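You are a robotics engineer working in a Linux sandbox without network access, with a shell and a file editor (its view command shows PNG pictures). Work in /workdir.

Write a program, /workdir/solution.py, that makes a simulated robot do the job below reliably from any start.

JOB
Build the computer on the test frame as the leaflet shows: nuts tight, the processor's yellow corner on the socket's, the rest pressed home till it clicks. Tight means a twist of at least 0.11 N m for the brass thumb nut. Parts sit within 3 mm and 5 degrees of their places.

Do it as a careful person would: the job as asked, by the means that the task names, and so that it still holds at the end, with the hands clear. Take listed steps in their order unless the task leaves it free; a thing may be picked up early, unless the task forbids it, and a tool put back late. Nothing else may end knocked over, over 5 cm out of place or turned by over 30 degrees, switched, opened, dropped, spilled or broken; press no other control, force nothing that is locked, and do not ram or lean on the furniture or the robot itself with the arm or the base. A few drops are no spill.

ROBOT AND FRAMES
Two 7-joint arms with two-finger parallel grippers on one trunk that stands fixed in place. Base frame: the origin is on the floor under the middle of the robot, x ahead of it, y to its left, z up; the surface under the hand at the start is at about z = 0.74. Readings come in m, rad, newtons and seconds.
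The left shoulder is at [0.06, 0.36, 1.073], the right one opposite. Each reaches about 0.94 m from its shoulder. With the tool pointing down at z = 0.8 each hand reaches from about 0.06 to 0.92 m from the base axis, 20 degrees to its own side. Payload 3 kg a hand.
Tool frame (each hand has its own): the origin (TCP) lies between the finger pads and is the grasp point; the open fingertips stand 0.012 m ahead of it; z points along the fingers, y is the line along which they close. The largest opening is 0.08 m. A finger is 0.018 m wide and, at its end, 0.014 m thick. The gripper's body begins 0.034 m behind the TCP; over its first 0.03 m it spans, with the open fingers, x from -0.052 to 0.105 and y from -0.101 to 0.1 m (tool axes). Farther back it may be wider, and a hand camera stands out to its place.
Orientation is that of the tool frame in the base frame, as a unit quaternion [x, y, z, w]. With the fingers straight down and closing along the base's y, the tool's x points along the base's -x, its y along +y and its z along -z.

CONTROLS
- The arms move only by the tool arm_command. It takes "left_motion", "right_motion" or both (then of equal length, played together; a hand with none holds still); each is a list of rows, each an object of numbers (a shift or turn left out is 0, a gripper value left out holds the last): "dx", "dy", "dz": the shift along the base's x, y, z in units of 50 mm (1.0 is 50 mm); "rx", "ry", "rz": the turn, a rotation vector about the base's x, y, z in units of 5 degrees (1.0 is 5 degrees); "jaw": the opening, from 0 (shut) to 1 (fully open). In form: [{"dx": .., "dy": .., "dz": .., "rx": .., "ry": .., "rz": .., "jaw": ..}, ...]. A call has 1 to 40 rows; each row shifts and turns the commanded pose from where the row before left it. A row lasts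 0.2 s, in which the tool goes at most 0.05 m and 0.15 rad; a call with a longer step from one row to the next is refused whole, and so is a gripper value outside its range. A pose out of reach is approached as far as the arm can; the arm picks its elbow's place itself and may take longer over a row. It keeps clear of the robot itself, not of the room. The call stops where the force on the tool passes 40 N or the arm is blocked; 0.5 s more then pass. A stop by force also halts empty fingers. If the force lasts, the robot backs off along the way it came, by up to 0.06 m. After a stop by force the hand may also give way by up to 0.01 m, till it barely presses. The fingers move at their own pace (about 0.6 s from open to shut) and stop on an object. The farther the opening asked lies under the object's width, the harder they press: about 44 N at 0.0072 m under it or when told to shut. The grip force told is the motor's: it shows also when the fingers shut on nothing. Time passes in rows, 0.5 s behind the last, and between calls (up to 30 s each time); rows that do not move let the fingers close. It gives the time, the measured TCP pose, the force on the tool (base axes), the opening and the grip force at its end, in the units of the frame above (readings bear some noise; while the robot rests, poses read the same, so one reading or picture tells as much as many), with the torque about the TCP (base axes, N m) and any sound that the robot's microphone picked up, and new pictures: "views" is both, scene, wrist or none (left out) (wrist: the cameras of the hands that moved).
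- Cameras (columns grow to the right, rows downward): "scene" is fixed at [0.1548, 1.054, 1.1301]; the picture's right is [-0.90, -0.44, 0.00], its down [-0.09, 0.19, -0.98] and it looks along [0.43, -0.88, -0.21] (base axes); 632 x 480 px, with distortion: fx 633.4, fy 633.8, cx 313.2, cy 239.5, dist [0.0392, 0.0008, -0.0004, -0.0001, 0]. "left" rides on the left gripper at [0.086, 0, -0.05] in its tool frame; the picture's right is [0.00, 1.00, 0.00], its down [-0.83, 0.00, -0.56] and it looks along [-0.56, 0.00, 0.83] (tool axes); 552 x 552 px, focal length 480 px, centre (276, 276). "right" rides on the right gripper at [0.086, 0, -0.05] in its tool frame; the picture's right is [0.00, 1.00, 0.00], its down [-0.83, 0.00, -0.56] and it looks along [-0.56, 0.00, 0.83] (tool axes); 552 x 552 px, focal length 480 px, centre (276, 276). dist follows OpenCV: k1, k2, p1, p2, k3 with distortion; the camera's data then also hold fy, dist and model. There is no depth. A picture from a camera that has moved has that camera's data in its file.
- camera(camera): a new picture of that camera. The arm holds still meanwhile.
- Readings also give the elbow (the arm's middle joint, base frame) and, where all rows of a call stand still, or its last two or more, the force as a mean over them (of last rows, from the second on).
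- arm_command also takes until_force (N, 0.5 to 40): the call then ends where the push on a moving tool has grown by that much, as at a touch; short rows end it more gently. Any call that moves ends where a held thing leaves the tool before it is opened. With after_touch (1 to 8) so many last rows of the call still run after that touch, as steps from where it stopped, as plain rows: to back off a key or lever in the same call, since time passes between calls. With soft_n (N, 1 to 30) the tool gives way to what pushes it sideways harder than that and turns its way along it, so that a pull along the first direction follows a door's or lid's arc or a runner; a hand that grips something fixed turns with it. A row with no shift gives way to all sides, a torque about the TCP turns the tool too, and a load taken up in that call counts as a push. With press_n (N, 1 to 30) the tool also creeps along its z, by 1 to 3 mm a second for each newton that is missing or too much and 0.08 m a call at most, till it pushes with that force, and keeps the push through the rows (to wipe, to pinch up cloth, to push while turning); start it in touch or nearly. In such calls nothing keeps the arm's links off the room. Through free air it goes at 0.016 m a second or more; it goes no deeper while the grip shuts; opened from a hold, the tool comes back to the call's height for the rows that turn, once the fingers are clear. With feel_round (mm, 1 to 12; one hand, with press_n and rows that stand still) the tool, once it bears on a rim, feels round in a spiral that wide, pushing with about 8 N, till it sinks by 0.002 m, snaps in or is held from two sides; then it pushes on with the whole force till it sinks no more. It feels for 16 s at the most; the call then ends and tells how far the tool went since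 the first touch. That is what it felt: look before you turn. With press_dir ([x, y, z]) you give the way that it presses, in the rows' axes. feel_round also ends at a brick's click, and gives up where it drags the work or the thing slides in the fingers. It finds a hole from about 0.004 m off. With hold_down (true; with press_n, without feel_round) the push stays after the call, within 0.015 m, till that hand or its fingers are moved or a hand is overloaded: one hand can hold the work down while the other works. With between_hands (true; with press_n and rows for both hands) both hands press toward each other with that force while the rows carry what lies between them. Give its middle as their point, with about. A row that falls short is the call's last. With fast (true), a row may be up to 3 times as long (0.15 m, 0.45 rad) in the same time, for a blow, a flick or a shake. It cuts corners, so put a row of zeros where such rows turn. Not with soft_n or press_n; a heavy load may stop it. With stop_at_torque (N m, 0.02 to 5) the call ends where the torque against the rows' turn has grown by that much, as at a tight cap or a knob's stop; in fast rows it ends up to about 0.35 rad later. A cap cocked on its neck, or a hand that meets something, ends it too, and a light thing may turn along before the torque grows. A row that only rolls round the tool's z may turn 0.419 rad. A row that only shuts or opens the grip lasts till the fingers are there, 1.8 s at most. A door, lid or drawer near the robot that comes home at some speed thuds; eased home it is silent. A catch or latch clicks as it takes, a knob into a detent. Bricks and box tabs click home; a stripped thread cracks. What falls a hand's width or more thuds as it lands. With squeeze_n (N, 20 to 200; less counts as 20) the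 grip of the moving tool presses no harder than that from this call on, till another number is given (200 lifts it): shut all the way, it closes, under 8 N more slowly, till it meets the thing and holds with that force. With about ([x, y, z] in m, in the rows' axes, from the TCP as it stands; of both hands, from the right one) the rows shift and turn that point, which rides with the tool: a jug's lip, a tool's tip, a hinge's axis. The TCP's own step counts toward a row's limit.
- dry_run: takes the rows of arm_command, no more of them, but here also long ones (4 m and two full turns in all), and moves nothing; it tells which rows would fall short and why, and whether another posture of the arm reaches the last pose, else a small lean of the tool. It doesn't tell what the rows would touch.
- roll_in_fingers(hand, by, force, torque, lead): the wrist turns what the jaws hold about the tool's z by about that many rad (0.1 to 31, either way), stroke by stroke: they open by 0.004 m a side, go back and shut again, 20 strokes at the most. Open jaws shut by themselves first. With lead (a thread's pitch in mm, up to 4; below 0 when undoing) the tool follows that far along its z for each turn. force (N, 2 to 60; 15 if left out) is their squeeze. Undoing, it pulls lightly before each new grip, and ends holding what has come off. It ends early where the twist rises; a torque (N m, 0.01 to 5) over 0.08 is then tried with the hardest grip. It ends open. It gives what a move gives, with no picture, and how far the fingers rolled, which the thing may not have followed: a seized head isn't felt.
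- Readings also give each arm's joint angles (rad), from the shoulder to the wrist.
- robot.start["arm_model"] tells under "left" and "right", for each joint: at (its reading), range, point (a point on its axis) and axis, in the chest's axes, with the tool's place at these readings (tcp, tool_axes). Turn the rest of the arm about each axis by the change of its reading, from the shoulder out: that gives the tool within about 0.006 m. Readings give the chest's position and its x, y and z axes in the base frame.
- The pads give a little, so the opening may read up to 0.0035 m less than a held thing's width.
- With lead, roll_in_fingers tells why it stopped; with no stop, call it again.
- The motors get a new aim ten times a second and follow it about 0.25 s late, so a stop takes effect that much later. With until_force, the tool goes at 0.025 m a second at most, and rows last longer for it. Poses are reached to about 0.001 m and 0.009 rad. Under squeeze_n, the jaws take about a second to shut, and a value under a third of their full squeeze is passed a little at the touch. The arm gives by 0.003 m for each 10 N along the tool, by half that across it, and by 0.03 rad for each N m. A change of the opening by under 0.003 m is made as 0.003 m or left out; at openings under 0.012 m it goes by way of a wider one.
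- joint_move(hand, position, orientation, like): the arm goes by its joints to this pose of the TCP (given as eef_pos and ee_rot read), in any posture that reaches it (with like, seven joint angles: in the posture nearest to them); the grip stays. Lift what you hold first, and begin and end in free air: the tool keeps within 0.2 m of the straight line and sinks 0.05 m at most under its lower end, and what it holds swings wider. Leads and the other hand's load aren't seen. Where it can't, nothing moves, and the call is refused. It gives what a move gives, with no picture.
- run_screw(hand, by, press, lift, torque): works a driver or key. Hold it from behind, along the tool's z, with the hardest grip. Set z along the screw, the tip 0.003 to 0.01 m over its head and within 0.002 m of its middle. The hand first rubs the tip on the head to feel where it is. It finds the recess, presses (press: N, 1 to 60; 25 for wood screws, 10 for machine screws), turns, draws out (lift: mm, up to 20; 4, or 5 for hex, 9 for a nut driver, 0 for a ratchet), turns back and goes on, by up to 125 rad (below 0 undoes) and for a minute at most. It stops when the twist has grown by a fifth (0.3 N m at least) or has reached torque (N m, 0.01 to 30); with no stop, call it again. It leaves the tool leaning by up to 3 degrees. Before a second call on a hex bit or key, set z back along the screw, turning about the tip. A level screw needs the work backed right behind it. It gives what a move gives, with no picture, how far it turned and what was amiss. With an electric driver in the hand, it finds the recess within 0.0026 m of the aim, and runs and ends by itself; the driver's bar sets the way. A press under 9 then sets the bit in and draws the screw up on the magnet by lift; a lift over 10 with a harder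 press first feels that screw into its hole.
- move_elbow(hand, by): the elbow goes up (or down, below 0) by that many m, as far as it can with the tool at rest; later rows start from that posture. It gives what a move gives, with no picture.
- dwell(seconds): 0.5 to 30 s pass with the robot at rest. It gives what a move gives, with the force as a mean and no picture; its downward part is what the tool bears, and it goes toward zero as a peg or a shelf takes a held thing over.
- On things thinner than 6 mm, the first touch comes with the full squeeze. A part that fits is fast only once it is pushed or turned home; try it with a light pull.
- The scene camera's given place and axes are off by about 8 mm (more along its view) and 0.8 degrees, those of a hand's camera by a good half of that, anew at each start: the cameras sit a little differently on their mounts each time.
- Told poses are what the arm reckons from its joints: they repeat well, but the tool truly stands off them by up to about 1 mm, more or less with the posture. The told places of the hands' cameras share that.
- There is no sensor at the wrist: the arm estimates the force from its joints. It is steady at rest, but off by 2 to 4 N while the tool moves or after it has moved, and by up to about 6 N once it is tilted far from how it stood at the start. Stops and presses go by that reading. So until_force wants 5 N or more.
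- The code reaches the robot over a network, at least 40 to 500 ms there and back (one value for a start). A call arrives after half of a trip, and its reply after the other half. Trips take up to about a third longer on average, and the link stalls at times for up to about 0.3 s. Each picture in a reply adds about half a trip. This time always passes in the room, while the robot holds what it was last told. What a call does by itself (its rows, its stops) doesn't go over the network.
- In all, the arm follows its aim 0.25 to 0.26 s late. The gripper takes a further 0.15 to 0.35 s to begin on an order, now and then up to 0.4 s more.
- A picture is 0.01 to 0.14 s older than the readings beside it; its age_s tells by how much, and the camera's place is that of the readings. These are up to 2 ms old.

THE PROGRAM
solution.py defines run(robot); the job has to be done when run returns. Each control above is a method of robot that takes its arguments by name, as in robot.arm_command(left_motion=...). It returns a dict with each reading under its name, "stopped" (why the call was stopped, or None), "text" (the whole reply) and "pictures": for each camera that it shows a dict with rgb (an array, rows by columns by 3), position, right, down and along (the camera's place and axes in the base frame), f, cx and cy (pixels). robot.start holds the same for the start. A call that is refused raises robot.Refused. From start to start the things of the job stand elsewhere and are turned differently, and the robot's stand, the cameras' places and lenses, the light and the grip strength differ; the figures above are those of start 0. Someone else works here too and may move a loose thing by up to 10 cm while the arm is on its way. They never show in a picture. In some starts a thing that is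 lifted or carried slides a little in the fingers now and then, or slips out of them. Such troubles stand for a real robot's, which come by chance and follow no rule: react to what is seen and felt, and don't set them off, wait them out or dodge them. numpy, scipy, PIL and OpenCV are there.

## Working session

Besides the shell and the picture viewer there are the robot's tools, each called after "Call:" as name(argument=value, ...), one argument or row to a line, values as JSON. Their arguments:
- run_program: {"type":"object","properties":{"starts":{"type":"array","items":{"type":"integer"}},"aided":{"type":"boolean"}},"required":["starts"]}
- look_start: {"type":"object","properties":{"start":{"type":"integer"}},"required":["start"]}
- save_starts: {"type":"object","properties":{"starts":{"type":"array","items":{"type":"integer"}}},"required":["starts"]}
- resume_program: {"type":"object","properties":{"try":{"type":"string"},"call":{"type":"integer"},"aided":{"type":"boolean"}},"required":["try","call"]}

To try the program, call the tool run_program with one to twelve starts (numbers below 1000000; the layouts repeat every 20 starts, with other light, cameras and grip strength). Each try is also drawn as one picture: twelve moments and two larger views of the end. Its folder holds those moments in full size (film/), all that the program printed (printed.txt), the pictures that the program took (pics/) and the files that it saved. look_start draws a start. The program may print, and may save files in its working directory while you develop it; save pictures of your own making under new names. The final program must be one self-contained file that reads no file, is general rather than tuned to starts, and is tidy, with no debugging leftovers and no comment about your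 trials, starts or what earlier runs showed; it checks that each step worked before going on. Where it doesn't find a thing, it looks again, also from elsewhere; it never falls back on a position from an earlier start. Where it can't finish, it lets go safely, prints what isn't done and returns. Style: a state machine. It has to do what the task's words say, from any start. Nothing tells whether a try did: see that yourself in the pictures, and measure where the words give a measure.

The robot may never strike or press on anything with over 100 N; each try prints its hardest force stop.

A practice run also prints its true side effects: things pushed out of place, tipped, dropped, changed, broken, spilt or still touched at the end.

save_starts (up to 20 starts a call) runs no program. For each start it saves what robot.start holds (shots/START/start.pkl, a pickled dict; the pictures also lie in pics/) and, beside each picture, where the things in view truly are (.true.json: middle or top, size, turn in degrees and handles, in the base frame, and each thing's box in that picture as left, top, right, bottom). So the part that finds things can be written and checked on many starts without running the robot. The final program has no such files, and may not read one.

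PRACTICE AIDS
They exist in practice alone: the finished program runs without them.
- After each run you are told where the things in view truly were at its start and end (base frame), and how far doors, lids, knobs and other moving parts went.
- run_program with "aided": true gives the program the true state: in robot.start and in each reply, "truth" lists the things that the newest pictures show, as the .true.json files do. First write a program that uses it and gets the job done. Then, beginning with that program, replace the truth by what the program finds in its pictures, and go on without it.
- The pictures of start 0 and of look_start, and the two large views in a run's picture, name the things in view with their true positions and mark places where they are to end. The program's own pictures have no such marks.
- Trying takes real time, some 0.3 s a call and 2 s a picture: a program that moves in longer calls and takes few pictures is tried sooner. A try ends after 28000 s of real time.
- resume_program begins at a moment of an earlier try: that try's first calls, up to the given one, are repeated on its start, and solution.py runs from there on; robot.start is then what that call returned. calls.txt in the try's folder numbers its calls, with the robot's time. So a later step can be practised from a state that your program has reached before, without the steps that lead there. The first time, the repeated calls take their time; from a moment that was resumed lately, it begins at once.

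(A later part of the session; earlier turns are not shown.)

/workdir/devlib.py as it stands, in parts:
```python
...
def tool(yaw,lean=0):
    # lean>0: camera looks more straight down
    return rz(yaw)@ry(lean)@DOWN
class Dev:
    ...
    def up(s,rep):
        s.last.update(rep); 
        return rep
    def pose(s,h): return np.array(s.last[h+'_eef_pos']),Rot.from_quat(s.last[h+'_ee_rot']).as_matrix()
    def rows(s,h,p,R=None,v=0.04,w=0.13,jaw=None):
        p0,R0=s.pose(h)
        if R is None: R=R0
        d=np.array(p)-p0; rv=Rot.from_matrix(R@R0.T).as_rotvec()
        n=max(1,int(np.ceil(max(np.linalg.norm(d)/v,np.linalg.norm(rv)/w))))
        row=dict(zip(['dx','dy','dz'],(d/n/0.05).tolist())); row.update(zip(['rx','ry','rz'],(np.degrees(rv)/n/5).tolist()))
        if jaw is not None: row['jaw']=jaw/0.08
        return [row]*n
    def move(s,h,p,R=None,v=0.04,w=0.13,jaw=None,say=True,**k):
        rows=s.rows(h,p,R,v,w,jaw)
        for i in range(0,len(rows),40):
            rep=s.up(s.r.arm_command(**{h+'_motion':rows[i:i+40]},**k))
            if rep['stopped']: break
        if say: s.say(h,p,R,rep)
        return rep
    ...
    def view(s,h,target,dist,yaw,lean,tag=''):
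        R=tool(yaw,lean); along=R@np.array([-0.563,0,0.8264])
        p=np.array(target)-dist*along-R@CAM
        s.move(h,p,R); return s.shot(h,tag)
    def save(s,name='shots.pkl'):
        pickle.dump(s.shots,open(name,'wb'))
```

View /workdir/tmp/a.png

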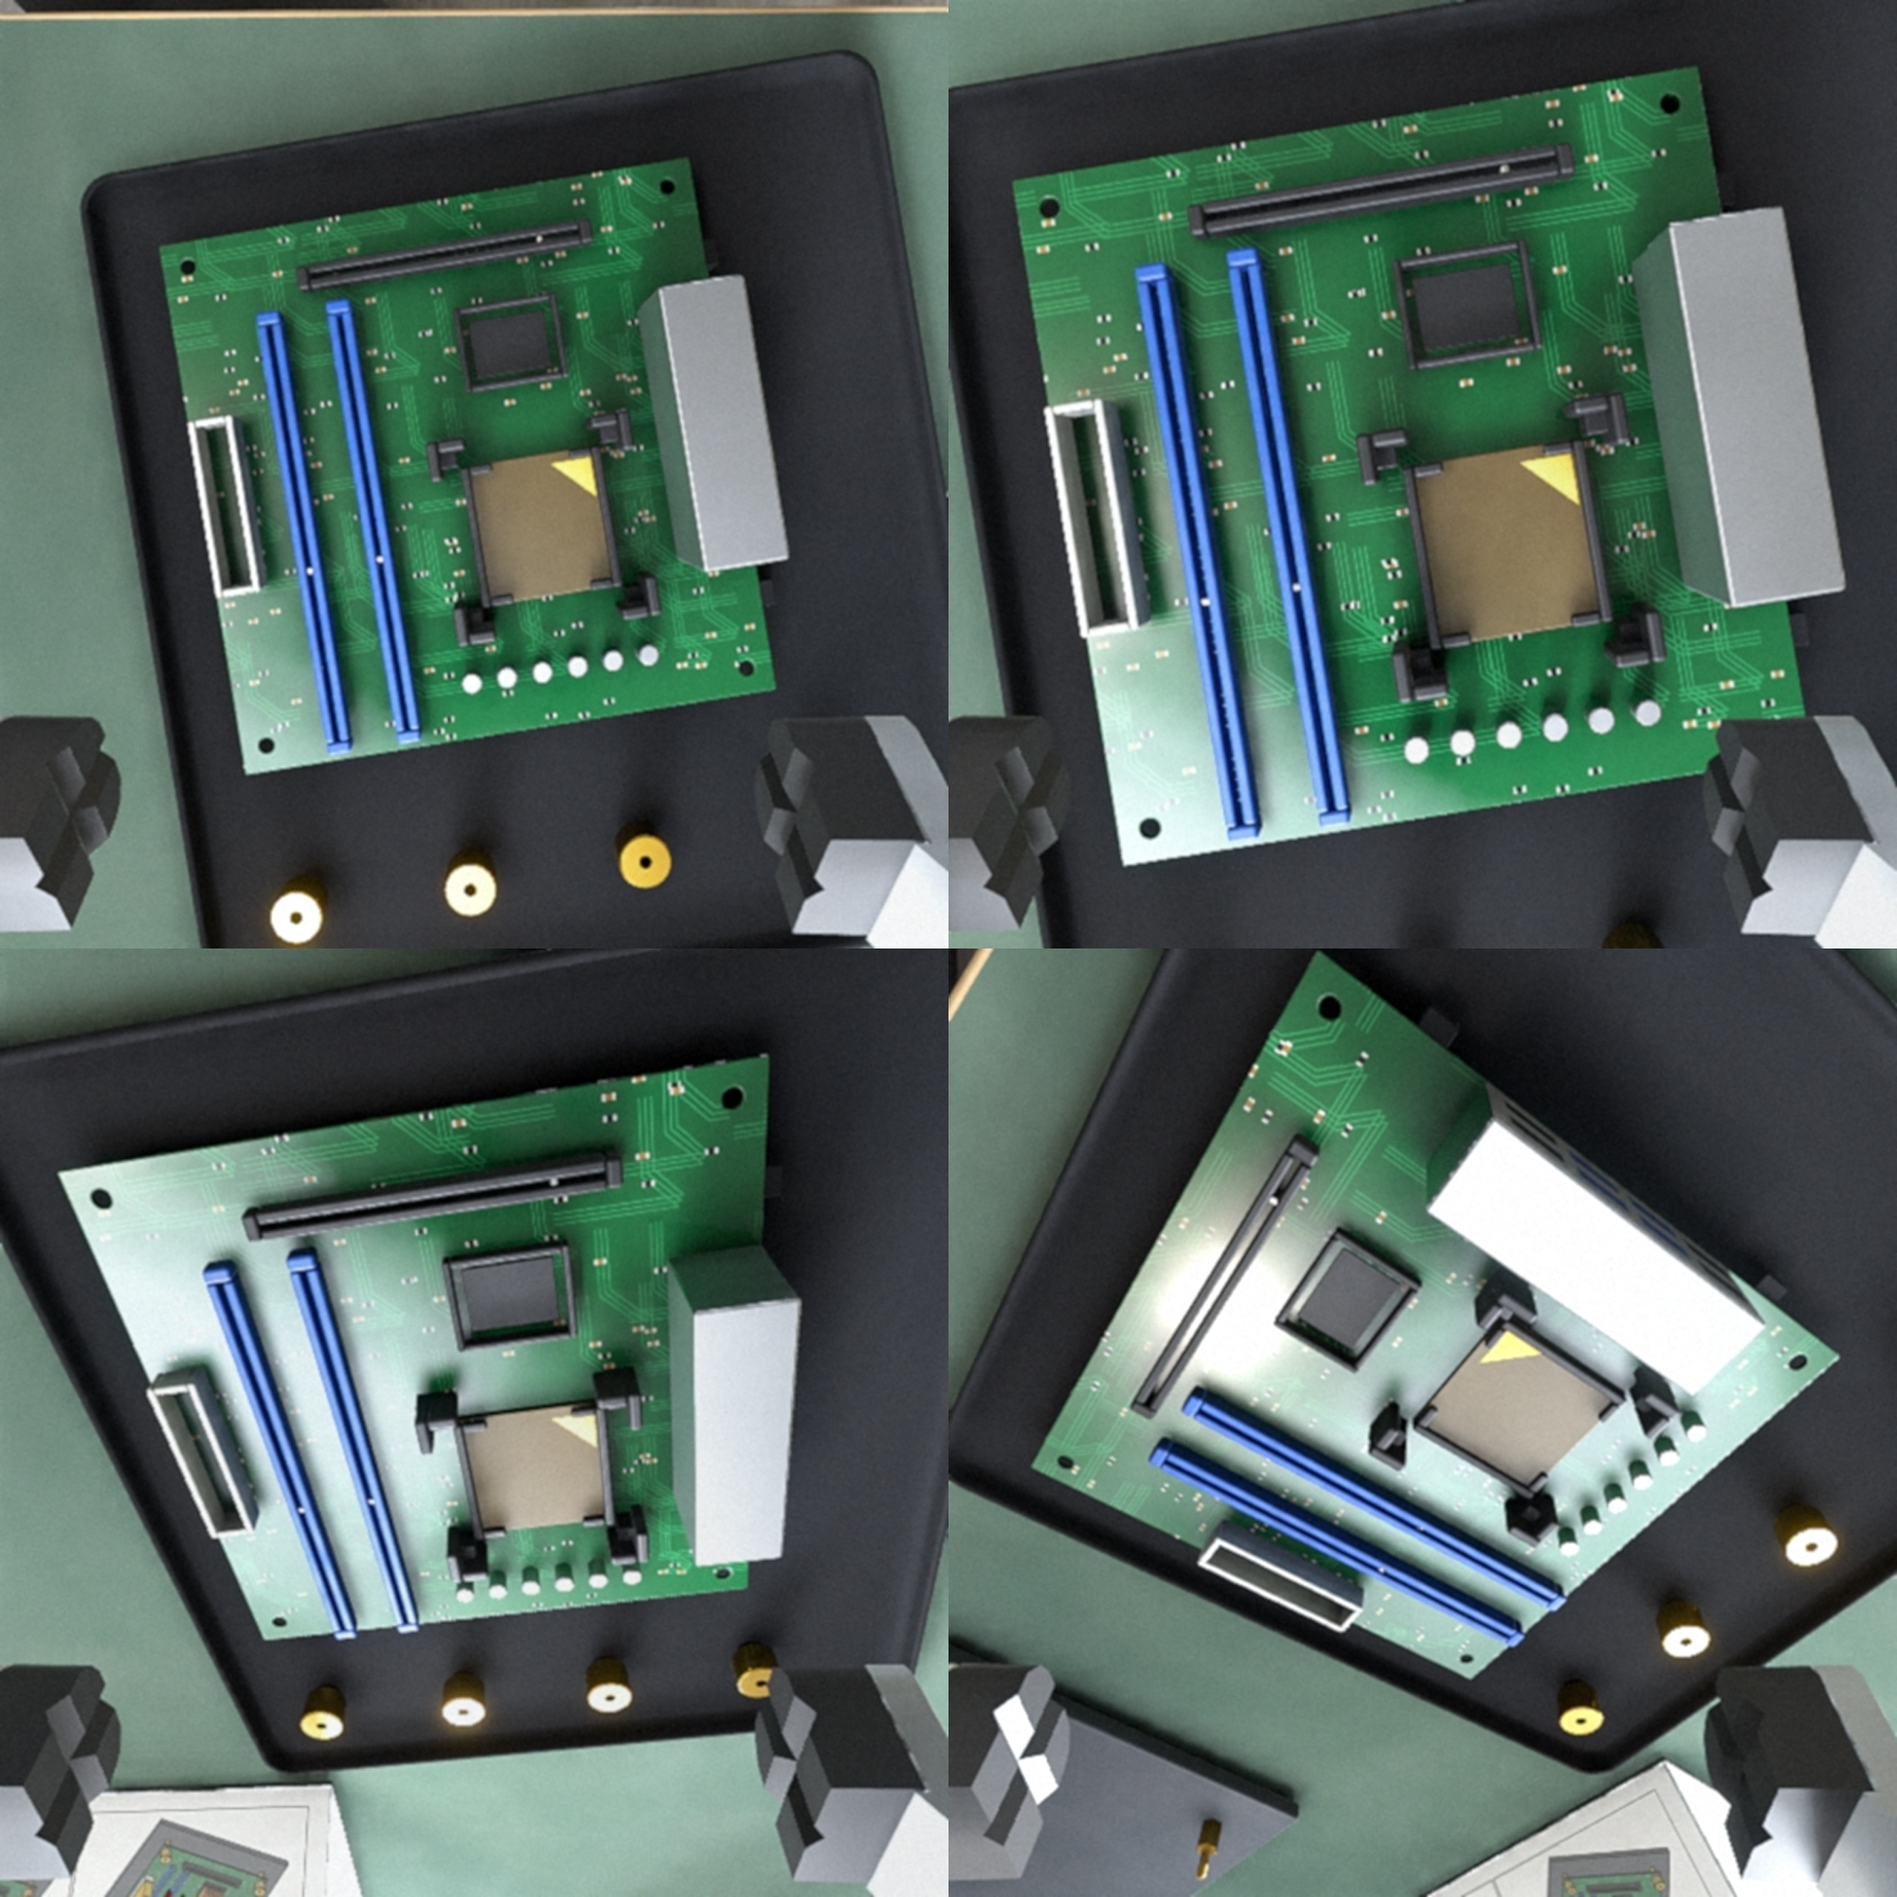

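View /workdir/tmp/b.png

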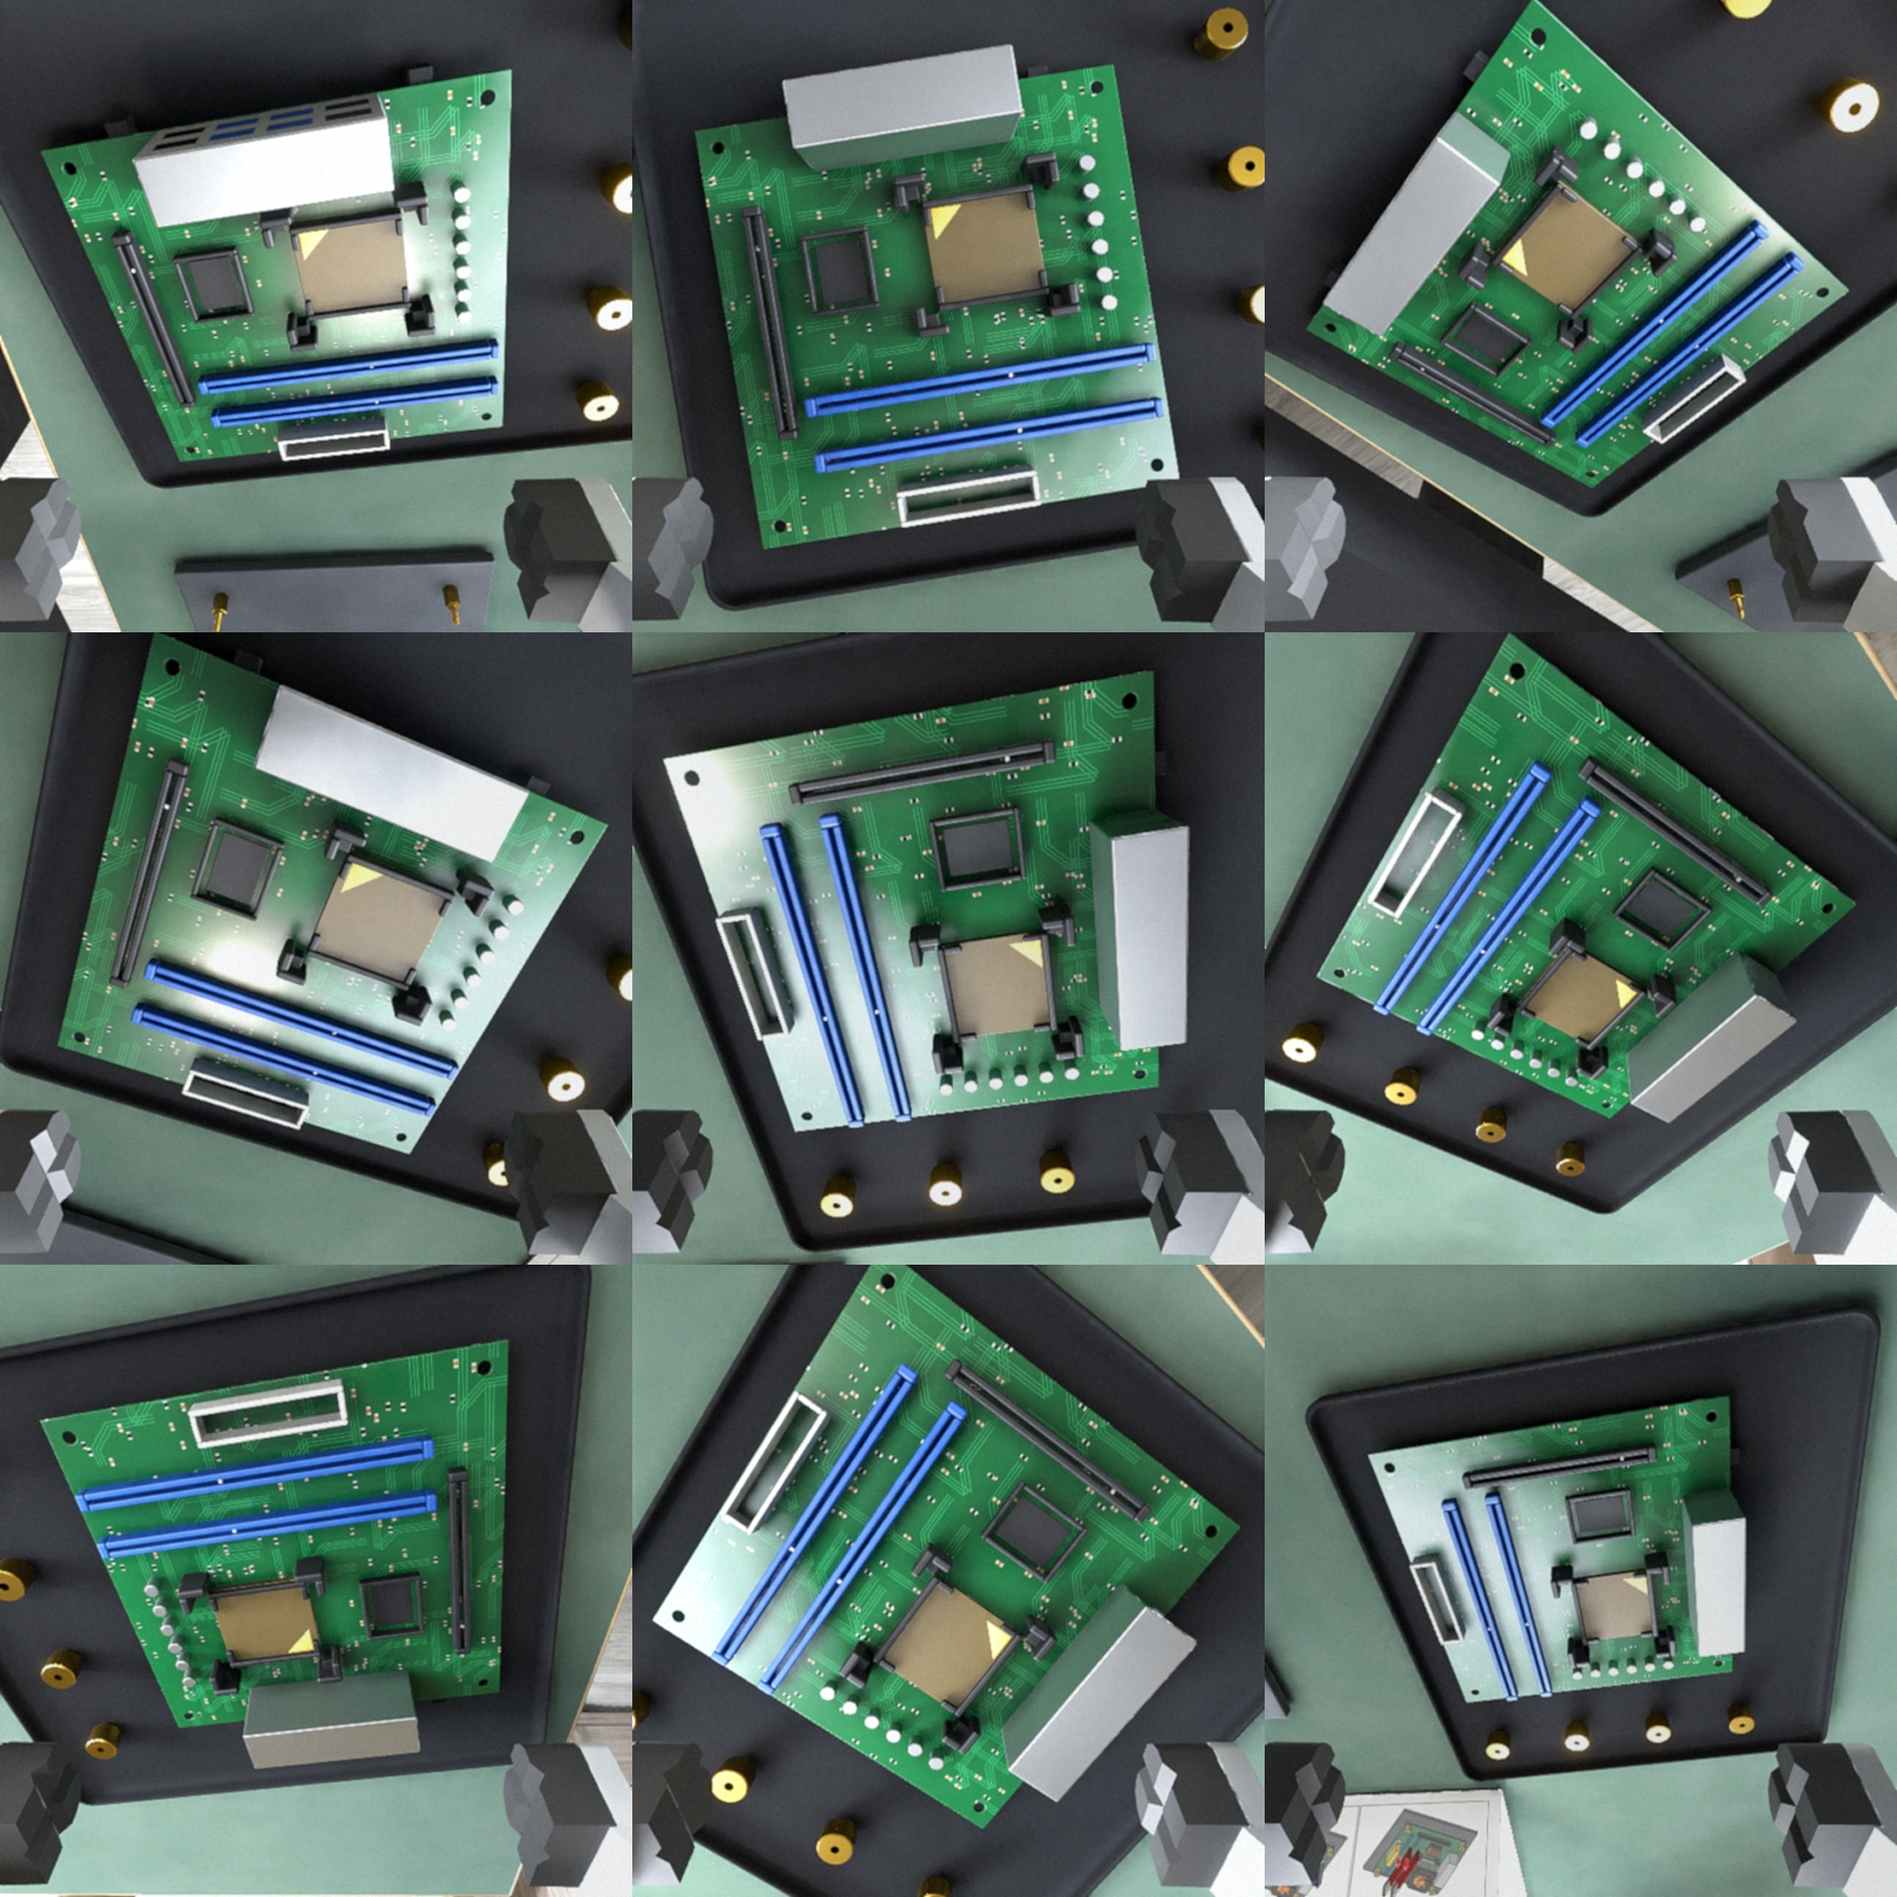

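View /workdir/tmp/c.png

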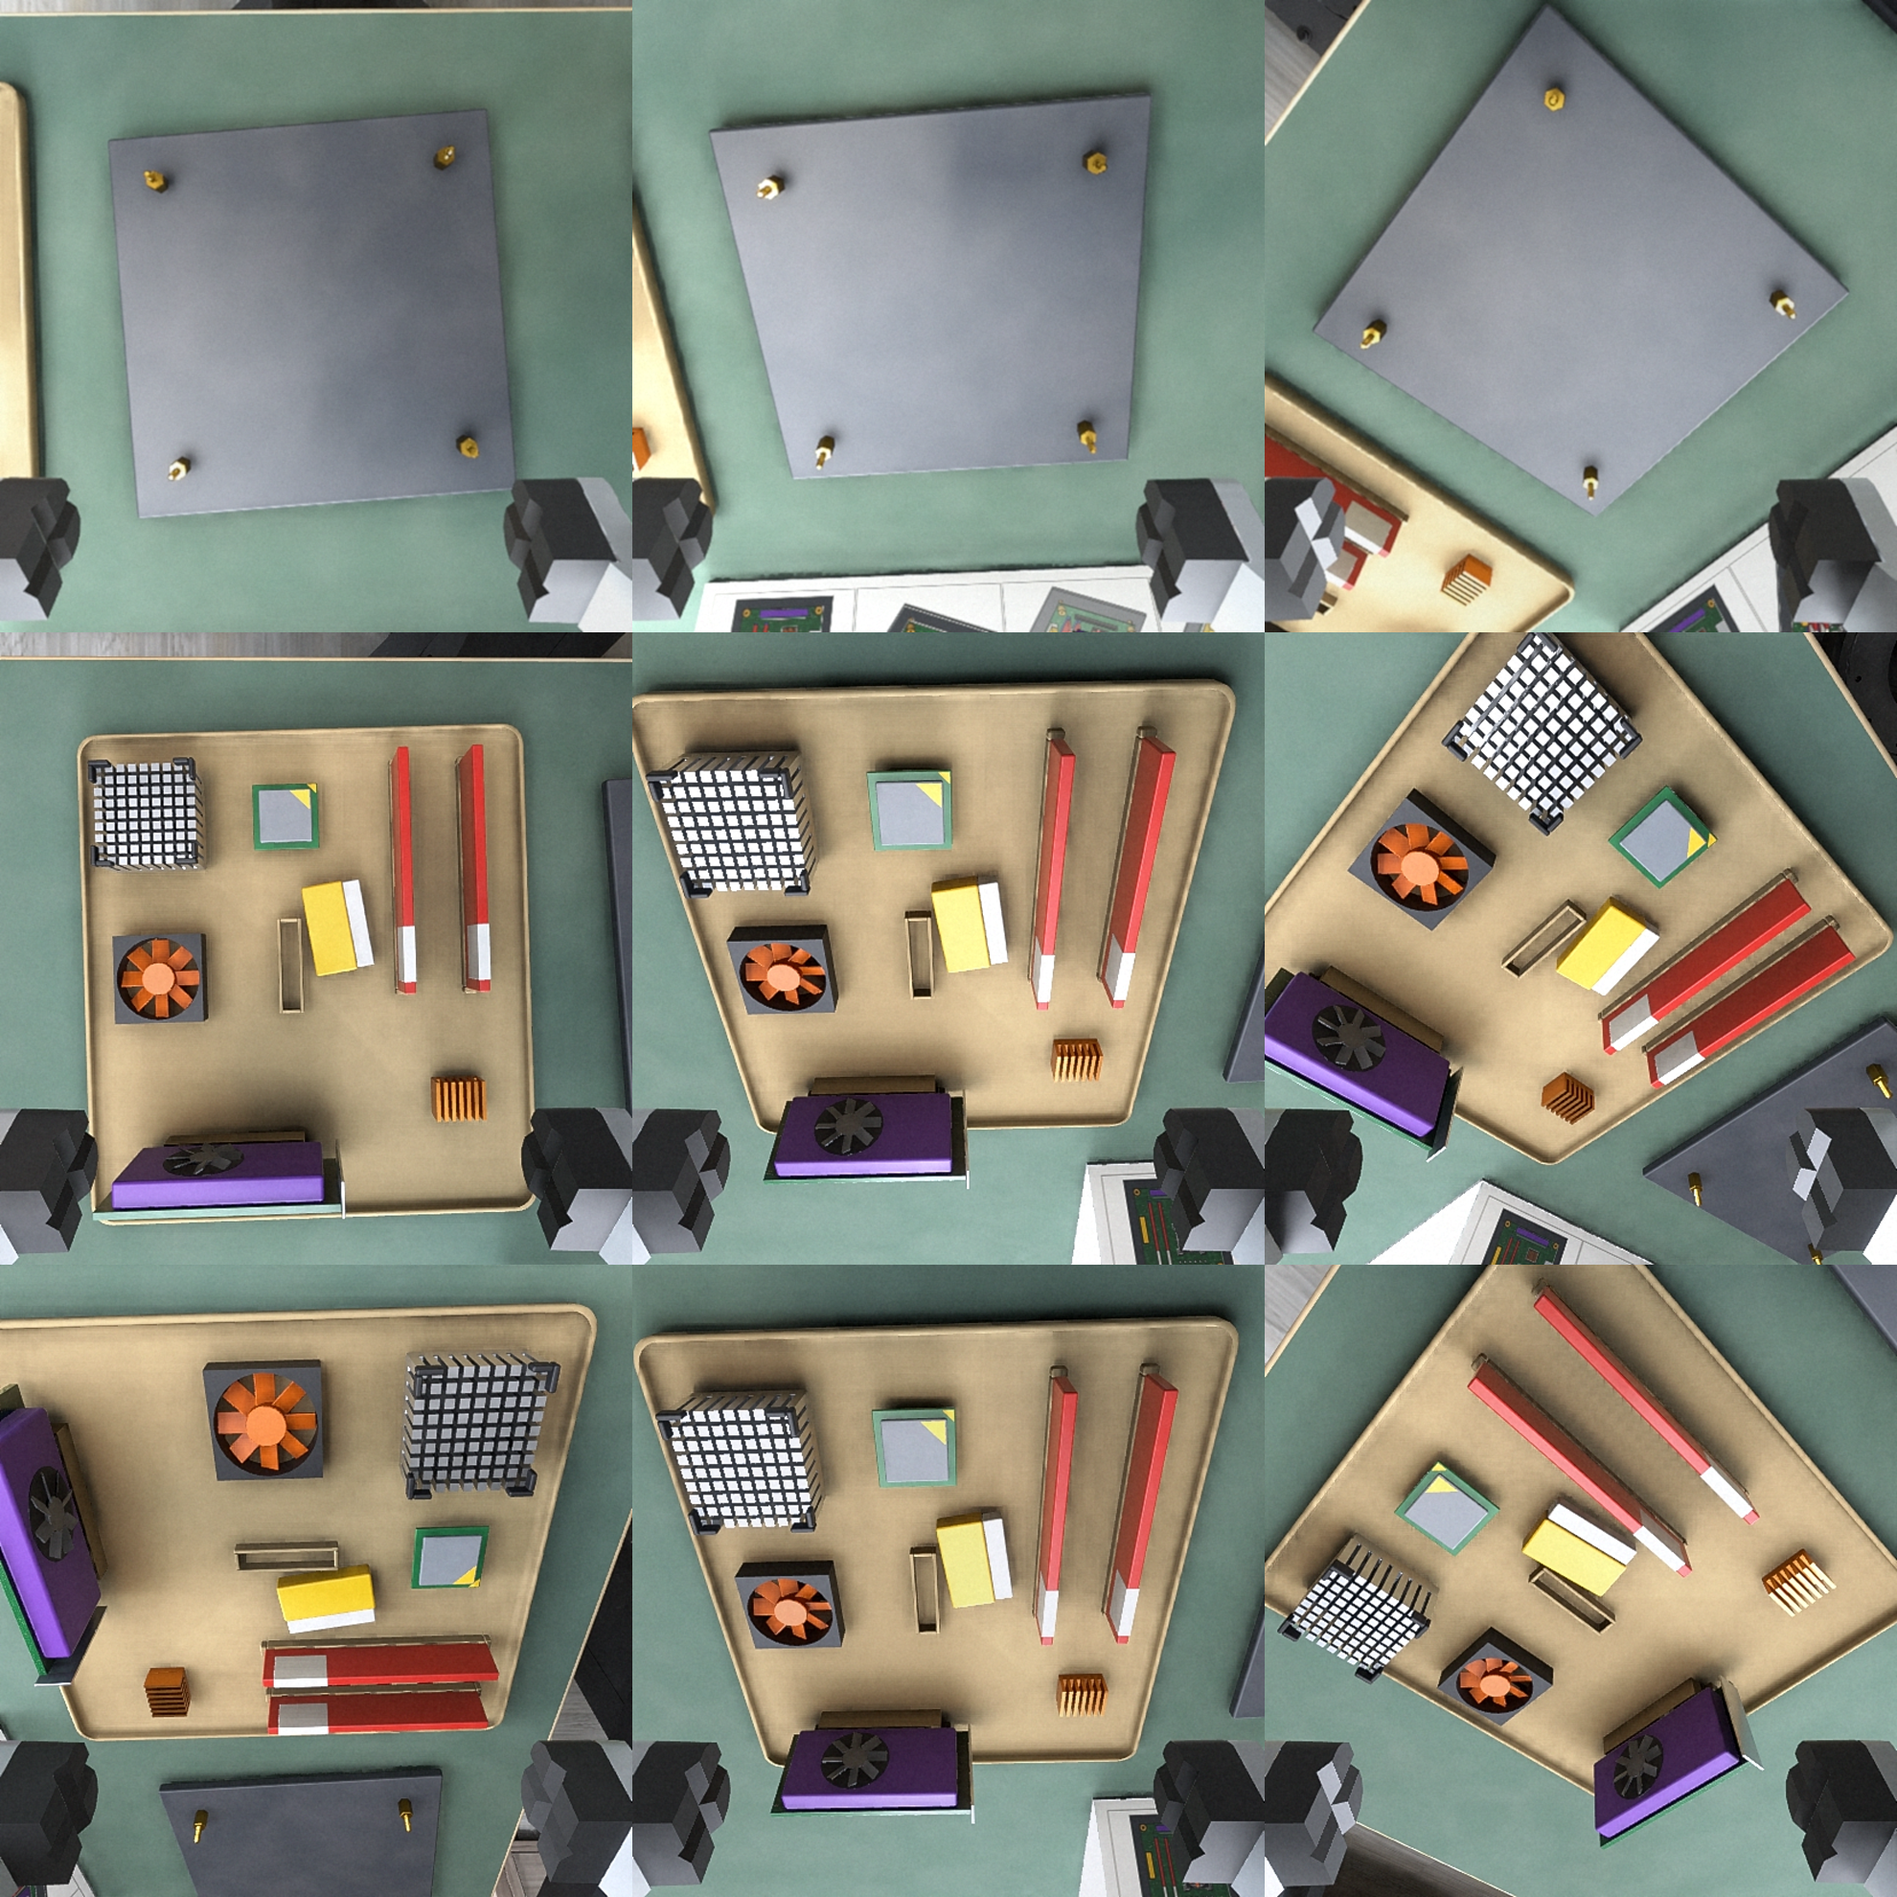

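```bash
cd /workdir; cat > solution.py <<'E'
import sys; sys.path.insert(0,'/workdir')
from devlib import *
def run(robot):
    d=Dev(robot)
    h='right'
    P=np.array([0.43,-0.2,0.95])
    d.move(h,P,tool(0))
    def raw(rows,**k):
        p0,R0=d.pose(h)
        rep=d.up(robot.arm_command(right_motion=rows,**k)); p,R=d.pose(h)
        print(len(rows),rows[0],'->',np.round((p-p0)*1e3,1),'tot',np.round((p-P)*1e3,1),np.round(np.degrees(Rot.from_matrix(R@tool(0).T).as_rotvec()),2),rep['time'],rep['right_force'])
    for i in range(3): raw([{'dx':0}])
    raw([{'dx':0}]*6)
    d.up(robot.dwell(seconds=2)); print(d.pose(h)[0])
    for ax in ['dx','dy','dz']:
        for i in range(6): raw([{ax:0.004}])
        for i in range(6): raw([{ax:-0.004}])
    for i in range(4): raw([{'rz':0.03}])
    for i in range(4): raw([{'rz':-0.03}])
    for i in range(4): raw([{'ry':0.03}])
    for i in range(4): raw([{'ry':-0.03}])
    for i in range(2):
        raw([{'dz':-0.2}]); raw([{'dz':0.2}]); raw([{'dx':-0.2}]); raw([{'dx':0.2}])
    for i in range(5): raw([{'dz':-0.04}])
    raw([{'dz':-0.04}]*10)
    raw([{'dz':-0.04}]*10,until_force=8)
    raw([{'dz':0.5}]*2)
    parts=dict(cpu=[0.355,-0.324,0.755],sink=[0.359,-0.399,0.77],fan=[0.449,-0.397,0.755],cool=[0.518,-0.224,0.755],pwr=[0.425,-0.3,0.75],ram=[0.388,-0.238,0.765],gpu=[0.55,-0.354,0.785])
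    for n,c in parts.items():
        for yaw,lean,dist in [(0,25,0.19),(-45,0,0.18),(-90,0,0.18),(-135,10,0.19),(-60,-22,0.21),(0,-22,0.21),(45,0,0.18),(90,0,0.18),(45,15,0.19)]:
            d.view(h,c,dist+(0.03 if n in('gpu','ram') else 0),yaw,lean,n)
    d.save()
E
```

```text
(no output)
```

Call:
run_program(
  starts=[10],
)

```text
start 10: the program ran to its end; ended at 197 s after 200 calls; force stops 0; side effects: none; picture: runs/004_start10/film.png
truly, at the start (base frame, m): test frame middle [0.429, -0.025, 0.758], turned -86.0 degrees; mainboard middle [0.409, 0.281, 0.77], turned -81.0 degrees; processor middle [0.355, -0.324, 0.755], turned -88.0 degrees; brass thumb nut middle [0.523, 0.391, 0.752], turned -81.0 degrees; brass thumb nut middle [0.532, 0.337, 0.752], turned -81.0 degrees; brass thumb nut middle [0.541, 0.282, 0.752], turned -81.0 degrees; brass thumb nut middle [0.549, 0.228, 0.752], turned -81.0 degrees; processor heat sink middle [0.359, -0.399, 0.762], turned -88.0 degrees; processor fan middle [0.449, -0.397, 0.751], turned -88.0 degrees; copper chipset cooler middle [0.518, -0.224, 0.752], turned -88.0 degrees; yellow power module middle [0.419, -0.294, 0.75], turned 101.0 degrees; red memory module middle [0.388, -0.218, 0.761], turned -88.0 degrees; red memory module middle [0.389, -0.258, 0.761], turned -88.0 degrees; purple graphics card middle [0.55, -0.354, 0.78], turned -88.0 degrees; black mainboard tray middle [0.436, 0.306, 0.746], turned -81.0 degrees; computer leaflet middle [0.723, 0.019, 0.873], turned -86.0 degrees
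truly, at the end (base frame, m): test frame middle [0.429, -0.025, 0.758], turned -86.0 degrees; mainboard middle [0.409, 0.281, 0.77], turned -81.0 degrees; processor middle [0.355, -0.324, 0.755], turned -88.0 degrees; brass thumb nut middle [0.523, 0.391, 0.752], turned -81.0 degrees; brass thumb nut middle [0.532, 0.337, 0.752], turned -81.0 degrees; brass thumb nut middle [0.541, 0.282, 0.752], turned -81.0 degrees; brass thumb nut middle [0.549, 0.228, 0.752], turned -81.0 degrees; processor heat sink middle [0.359, -0.399, 0.762], turned -88.0 degrees; processor fan middle [0.449, -0.397, 0.751], turned -88.0 degrees; copper chipset cooler middle [0.518, -0.224, 0.752], turned -88.0 degrees; yellow power module middle [0.419, -0.294, 0.75], turned 101.0 degrees; red memory module middle [0.388, -0.218, 0.761], turned -88.0 degrees; red memory module middle [0.389, -0.258, 0.761], turned -88.0 degrees; purple graphics card middle [0.55, -0.354, 0.78], turned -88.0 degrees; beige component tray middle [0.446, -0.312, 0.749], turned -88.0 degrees; black mainboard tray middle [0.436, 0.306, 0.746], turned -81.0 degrees
right joints allow a turn about the tool's z of: [3.316, -3.84]"]
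t=175.3 right at [ 0.3877 -0.2698  0.8885] err [-0.3  0.4 -0. ] rot [-0.   -0.16  0.08] F [0.7, 0.1, -0.1] T [-0.05, -0.05, 0.06] w 0.08 gf 0.1 stop None ["right joints allow a turn about the tool's z of: [4.189, -2.094]"]
t=177.3 right at [ 0.3868 -0.2395  0.9022] err [0.5 0.2 0.1] rot [-0.34 -0.23 -0.36] F [-0.1, 0.9, 0.0] T [0.0, -0.1, 0.04] w 0.08 gf 0.0 stop None ["right joints allow a turn about the tool's z of: [3.316, -3.142]"]
t=179.3 right at [ 0.5717 -0.3546  0.9204] err [ 0.3 -0.6 -0.1] rot [ 0.34 -0.04 -0.07] F [-2.2, 0.7, 1.0] T [0.05, -0.19, 0.1] w 0.08 gf 0.1 stop None ["right joints allow a turn about the tool's z of: [2.793, -3.316]"]
t=181.3 right at [ 0.526  -0.3316  0.9084] err [-1.2 -0.4 -0.1] rot [-0.06  0.15 -0.13] F [-0.1, 0.0, 0.9] T [0.19, -0.06, 0.23] w 0.08 gf 0.1 stop None ["right joints allow a turn about the tool's z of: [2.094, -3.665]"]
t=183.4 right at [ 0.5502 -0.3212  0.9084] err [ 0.2  0.6 -0.1] rot [-0.16 -0.    0.4 ] F [-2.3, -1.2, 1.1] T [0.22, -0.31, 0.13] w 0.08 gf 0.0 stop None ["right joints allow a turn about the tool's z of: [1.222, -4.538]"]
t=185.4 right at [ 0.5601 -0.3438  0.9212] err [-0.1  0.  -0.2] rot [-0.06  0.05 -0.05] F [-0.1, -0.1, -0.8] T [0.18, -0.07, 0.08] w 0.08 gf 0.1 stop None ["right joints allow a turn about the tool's z of: [0.524, -5.061]"]
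t=188.2 right at [ 0.4988 -0.2679  0.9042] err [-0.6 -1.5  0.1] rot [ 0.11 -0.27  0.29] F [0.5, 1.4, 0.1] T [0.0, 0.08, 0.07] w 0.08 gf 0.1 stop None ["right joints allow a turn about the tool's z of: [1.396, -5.76]"]
t=190.6 right at [ 0.4505 -0.3535  0.9041] err [ 1.6  0.5 -0. ] rot [-0.41  0.1  -0.31] F [0.4, 0.4, -0.7] T [0.14, 0.07, 0.2] w 0.08 gf 0.0 stop None ["right joints allow a turn about the tool's z of: [2.967, -2.618]"]
t=192.7 right at [ 0.5271 -0.3774  0.908 ] err [-0.1 -0.6 -0.5] rot [ 0.12  0.3  -0.08] F [-0.8, 0.2, -0.8] T [0.05, -0.12, 0.03] w 0.08 gf 0.1 stop None ["right joints allow a turn about the tool's z of: [3.665, -2.618]"]
t=194.7 right at [ 0.5502 -0.3861  0.9088] err [0.2 0.1 0.3] rot [-0.08 -0.41  0.16] F [-0.2, -0.3, -0.5] T [0.07, -0.07, 0.01] w 0.08 gf 0.1 stop None ["right joints allow a turn about the tool's z of: [4.538, -1.745]"]
t=196.7 right at [ 0.5482 -0.356   0.9222] err [-0.1 -0.3  0.1] rot [ 0.03  0.03 -0.57] F [-1.6, -1.0, 0.0] T [0.13, -0.2, 0.04] w 0.08 gf 0.1 stop None ["right joints allow a turn about the tool's z of: [3.665, -2.793]"]
```

```bash
cd /workdir; head -85 runs/004_start10/printed.txt | cut -c1-150 | awk '{$NF="";$(NF-1)="";$(NF-2)=""; print}'
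```

```text
t=1.6 right at [ 0.4301 -0.1996 0.9497] err [ 0.1 0.4 -0.3] rot [ 0. -0.23 0. ] F [-1.0, -0.6, 1.3] T [0.16, -0.18, 0.1] w 0.08 gf   
1 {'dx': 0} -> [ 0.5 -0.1 0.2] tot [ 0.6 0.3 -0.1] [0. 0. 0.] 2.3   
1 {'dx': 0} -> [0. 0. 0.] tot [ 0.6 0.3 -0.1] [0. 0. 0.] 3.0   
1 {'dx': 0} -> [0. 0. 0.] tot [ 0.6 0.3 -0.1] [0. 0. 0.] 3.8   
6 {'dx': 0} -> [0. 0. 0.] tot [ 0.6 0.3 -0.1] [0. 0. 0.] 5.5   
[   
1 {'dx': 0.004} -> [0. 0. 0.] tot [ 0.6 0.3 -0.1] [0. 0. 0.] 8.8   
1 {'dx': 0.004} -> [0. 0. 0.] tot [ 0.6 0.3 -0.1] [0. 0. 0.] 9.6   
1 {'dx': 0.004} -> [0. 0. 0.] tot [ 0.6 0.3 -0.1] [0. 0. 0.] 10.3   
1 {'dx': 0.004} -> [0. 0. 0.] tot [ 0.6 0.3 -0.1] [0. 0. 0.] 11.1   
1 {'dx': 0.004} -> [ 0.7 -0.2 0. ] tot [ 1.3 0.1 -0.1] [0. 0. 0.] 11.8   
1 {'dx': 0.004} -> [-0.1 0. -0.1] tot [ 1.2 0.1 -0.2] [0. 0. 0.] 12.6   
1 {'dx': -0.004} -> [0.1 0. 0. ] tot [ 1.3 0.1 -0.2] [0. 0. 0.] 13.3   
1 {'dx': -0.004} -> [-0.1 0. 0. ] tot [ 1.2 0.1 -0.2] [0. 0. 0.] 14.0   
1 {'dx': -0.004} -> [-0.2 0.1 0.2] tot [1. 0.2 0. ] [0. 0. 0.] 14.8   
1 {'dx': -0.004} -> [ 0. -0.1 0. ] tot [1. 0.1 0. ] [0. 0. 0.] 15.5   
1 {'dx': -0.004} -> [0. 0. 0.] tot [1. 0.1 0. ] [0. 0. 0.] 16.3   
1 {'dx': -0.004} -> [-1.2 0.3 -0.1] tot [-0.2 0.4 -0.1] [0. 0. 0.] 17.0   
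1 {'dy': 0.004} -> [0.1 0. 0.1] tot [-0.1 0.4 0. ] [0. 0. 0.] 17.8   
1 {'dy': 0.004} -> [-0.1 0. -0.1] tot [-0.2 0.4 -0.1] [0. 0. 0.] 18.5   
1 {'dy': 0.004} -> [0. 0. 0.] tot [-0.2 0.4 -0.1] [0. 0. 0.] 19.2   
1 {'dy': 0.004} -> [0. 0. 0.] tot [-0.2 0.4 -0.1] [0. 0. 0.] 20.0   
1 {'dy': 0.004} -> [0.3 1.2 0.1] tot [0.1 1.6 0. ] [0. 0. 0.] 20.7   
1 {'dy': 0.004} -> [ 0. 0. -0.1] tot [ 0.1 1.6 -0.1] [0. 0. 0.] 21.5   
1 {'dy': -0.004} -> [0. 0. 0.1] tot [0.1 1.6 0. ] [0. 0. 0.] 22.2   
1 {'dy': -0.004} -> [0. 0. 0.] tot [0.1 1.6 0. ] [0. 0. 0.] 23.0   
1 {'dy': -0.004} -> [-0.2 -1.3 0. ] tot [-0.1 0.3 0. ] [0. 0. 0.] 23.7   
1 {'dy': -0.004} -> [0. 0. 0.1] tot [-0.1 0.3 0.1] [0. 0. 0.] 24.4   
1 {'dy': -0.004} -> [0. 0. 0.] tot [-0.1 0.3 0.1] [0. 0. 0.] 25.2   
1 {'dy': -0.004} -> [0. 0. 0.] tot [-0.1 0.3 0.1] [0. 0. 0.] 25.9   
1 {'dz': 0.004} -> [0. 0. 0.] tot [-0.1 0.3 0.1] [0. 0. 0.] 26.7   
1 {'dz': 0.004} -> [0. 0. 0.] tot [-0.1 0.3 0.1] [0. 0. 0.] 27.4   
1 {'dz': 0.004} -> [0. 0. 0.] tot [-0.1 0.3 0.1] [0. 0. 0.] 28.2   
1 {'dz': 0.004} -> [0. 0.1 0.9] tot [-0.1 0.4 1. ] [0. 0. 0.] 28.9   
1 {'dz': 0.004} -> [0. 0. 0.] tot [-0.1 0.4 1. ] [0. 0. 0.] 29.7   
1 {'dz': 0.004} -> [0. 0. 0.] tot [-0.1 0.4 1. ] [0. 0. 0.] 30.4   
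1 {'dz': -0.004} -> [0. 0. 0.] tot [-0.1 0.4 1. ] [0. 0. 0.] 31.1   
1 {'dz': -0.004} -> [0. 0. 0.] tot [-0.1 0.4 1. ] [0. 0. 0.] 31.9   
1 {'dz': -0.004} -> [0. 0. 0.] tot [-0.1 0.4 1. ] [0. 0. 0.] 32.6   
1 {'dz': -0.004} -> [ 0. 0. -1.] tot [-0.1 0.4 0. ] [0. 0. 0.] 33.4   
1 {'dz': -0.004} -> [ 0. -0.1 0. ] tot [-0.1 0.3 0. ] [0. 0. 0.] 34.1   
1 {'dz': -0.004} -> [0. 0. 0.] tot [-0.1 0.3 0. ] [0. 0. 0.] 34.9   
1 {'rz': 0.03} -> [0. 0. 0.] tot [-0.1 0.3 0. ] [0. 0. 0.] 35.6   
1 {'rz': 0.03} -> [0. 0. 0.] tot [-0.1 0.3 0. ] [0. 0. 0.] 36.4   
1 {'rz': 0.03} -> [0. 0.1 0. ] tot [-0.1 0.4 0. ] [0. 0. 0.46] 37.1   
1 {'rz': 0.03} -> [ 0. -0.1 0. ] tot [-0.1 0.3 0. ] [0. 0. 0.46] 37.9   
1 {'rz': -0.03} -> [0. 0.1 0. ] tot [-0.1 0.4 0. ] [0. 0. 0.46] 38.6   
1 {'rz': -0.03} -> [0. 0. 0.] tot [-0.1 0.4 0. ] [0. 0. 0.46] 39.4   
1 {'rz': -0.03} -> [ 0. -0.1 0. ] tot [-0.1 0.3 0. ] [0. 0. 0.] 40.1   
1 {'rz': -0.03} -> [0. 0.1 0. ] tot [-0.1 0.4 0. ] [0. 0. 0.] 40.9   
1 {'ry': 0.03} -> [0. 0. 0.] tot [-0.1 0.4 0. ] [0. 0. 0.] 41.6   
1 {'ry': 0.03} -> [0. 0. 0.] tot [-0.1 0.4 0. ] [0. 0. 0.] 42.3   
1 {'ry': 0.03} -> [0.2 0. 0. ] tot [0.1 0.4 0. ] [0.11 0.46 0. ] 43.1   
1 {'ry': 0.03} -> [-0.1 -0.1 0. ] tot [0. 0.3 0. ] [0.11 0.46 0. ] 43.8   
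1 {'ry': -0.03} -> [0. 0. 0.] tot [0. 0.3 0. ] [0.11 0.46 0. ] 44.6   
1 {'ry': -0.03} -> [0. 0. 0.] tot [0. 0.3 0. ] [0.11 0.46 0. ] 45.3   
1 {'ry': -0.03} -> [ 0. 0. -0.1] tot [ 0. 0.3 -0.1] [0. 0. 0.] 46.1   
1 {'ry': -0.03} -> [-0.1 0.1 0.1] tot [-0.1 0.4 0. ] [0. 0. 0.] 46.8   
1 {'dz': -0.2} -> [ -0.1 0. -10. ] tot [ -0.2 0.4 -10. ] [0. 0. 0.] 47.5   
1 {'dz': 0.2} -> [ 0. -0.1 9.4] tot [-0.2 0.3 -0.6] [0. 0. 0.] 48.3   
1 {'dx': -0.2} -> [-9.8 -0.1 0.3] tot [-10. 0.2 -0.3] [ 0. -0.11 0. ] 49.0   
1 {'dx': 0.2} -> [10.4 -0.2 0.2] tot [ 0.4 0. -0.1] [0. 0. 0.] 49.8   
1 {'dz': -0.2} -> [-0.1 0.3 -9.6] tot [ 0.3 0.3 -9.7] [0. 0. 0.] 50.5   
1 {'dz': 0.2} -> [ 0. -0.2 9.5] tot [ 0.3 0.1 -0.2] [0. 0. 0.] 51.3   
1 {'dx': -0.2} -> [-10.5 -0.4 -0.2] tot [-10.2 -0.3 -0.4] [ 0. -0.11 0. ] 52.0   
1 {'dx': 0.2} -> [10.1 0.5 0.1] tot [-0.1 0.2 -0.3] [0. 0.11 0. ] 52.8   
1 {'dz': -0.04} -> [ 0.1 -0.3 -2. ] tot [ 0. -0.1 -2.3] [0. 0. 0.] 53.5   
1 {'dz': -0.04} -> [-0.3 0.3 -2.2] tot [-0.3 0.2 -4.5] [0. 0. 0.] 54.2   
1 {'dz': -0.04} -> [ 0.1 -0.2 -2.1] tot [-0.2 0. -6.6] [0. 0. 0.] 55.0   
1 {'dz': -0.04} -> [ 0.2 0.1 -1.2] tot [ 0. 0.1 -7.8] [0. 0. 0.] 55.7   
1 {'dz': -0.04} -> [-0.2 -0.2 -2.4] tot [ -0.2 -0.1 -10.2] [0. 0. 0.] 56.5   
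10 {'dz': -0.04} -> [ 0.7 0.2 -19.7] tot [ 0.5 0.1 -29.9] [0. 0. 0.] 59.0   
10 {'dz': -0.04} -> [ -0.4 0. -20.6] tot [ 0.1 0.1 -50.5] [0. 0. 0.] 61.6   
2 {'dz': 0.5} -> [-0.3 -0.3 50.5] tot [-0.2 -0.2 0. ] [ 0. -0.11 0. ] 62.5   
t=64.2 right at [ 0.3814 -0.3238 0.8606] err [ 0.2 0.2 -0.3] rot [0.02 0.07 0.11] F [-0.2, 1.3, 0.4] T [0.03, -0.13, 0.11] w 0.08 gf 0.0   
t=66.6 right at [ 0.3447 -0.314 0.8543] err [ 0.5 -0.8 0.5] rot [ 0.15 0.06 -0.28] F [0.0, -1.0, 1.1] T [0.19, -0.02, 0.17] w 0.08 gf   
t=68.7 right at [ 0.3548 -0.3077 0.853 ] err [-0.2 1. -0.8] rot [-0.08 0.24 0.08] F [-1.3, -0.4, 0.1] T [0.11, -0.19, 0.07] w 0.08 gf   
t=70.7 right at [ 0.357 -0.3224 0.8644] err [0.5 0.1 0.4] rot [-0.24 0.23 -0.31] F [-0.6, 1.2, -0.9] T [-0.07, -0.2, 0.09] w 0.08 gf   
t=73.5 right at [ 0.3167 -0.2575 0.8581] err [-0.2 0.5 0.6] rot [ 0.21 -0.01 0.58] F [-1.1, 1.6, 0.8] T [-0.03, -0.11, 0.09] w 0.08 gf   
t=75.0 right at [ 0.3126 -0.2656 0.8576] err [33.8 58.4 0.1] rot [ 2.000e-02 5.600e-01 -5.171e+01] F [-0.7, 0.6, -0.5] T [0.18, -0.17,   
t=75.8 right at [ 0.3158 -0.2668 0.857 ] err [-28.4 68. 3.2] rot [ -1.56 -23.51 -91.97] F [-1.5, 0.4, -0.8] T [0.17, -0.31, 0.16] w 0.08   
t=76.7 right at [ 0.3183 -0.2679 0.8568] err [-36.7 71.4 3. ] rot [ 8.06 -25.02 -132.63] F [-1.9, 0.3, -0.4] T [0.03, -0.31, 0.25] w   
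t=79.9 right at [ 0.3595 -0.319 0.8635] err [-0.8 -0.3 -0.3] rot [ 0.02 0.18 -0.17] F [-0.3, -0.4, 0.0] T [0.09, -0.08, 0.05] w 0.08 gf   
t=81.9 right at [ 0.3855 -0.3991 0.8757] err [ 0.3 -0.1 -0.2] rot [ 0. -0.04 0. ] F [-0.6, 0.9, -0.3] T [0.08, -0.02, 0.06] w 0.08 gf   
t=84.0 right at [ 0.3485 -0.3881 0.8691] err [0.3 0.1 0.3] rot [ 0.21 -0.09 -0.13] F [-0.1, 0.1, 0.1] T [0.11, -0.04, 0.07] w 0.08 gf 0.1   
```

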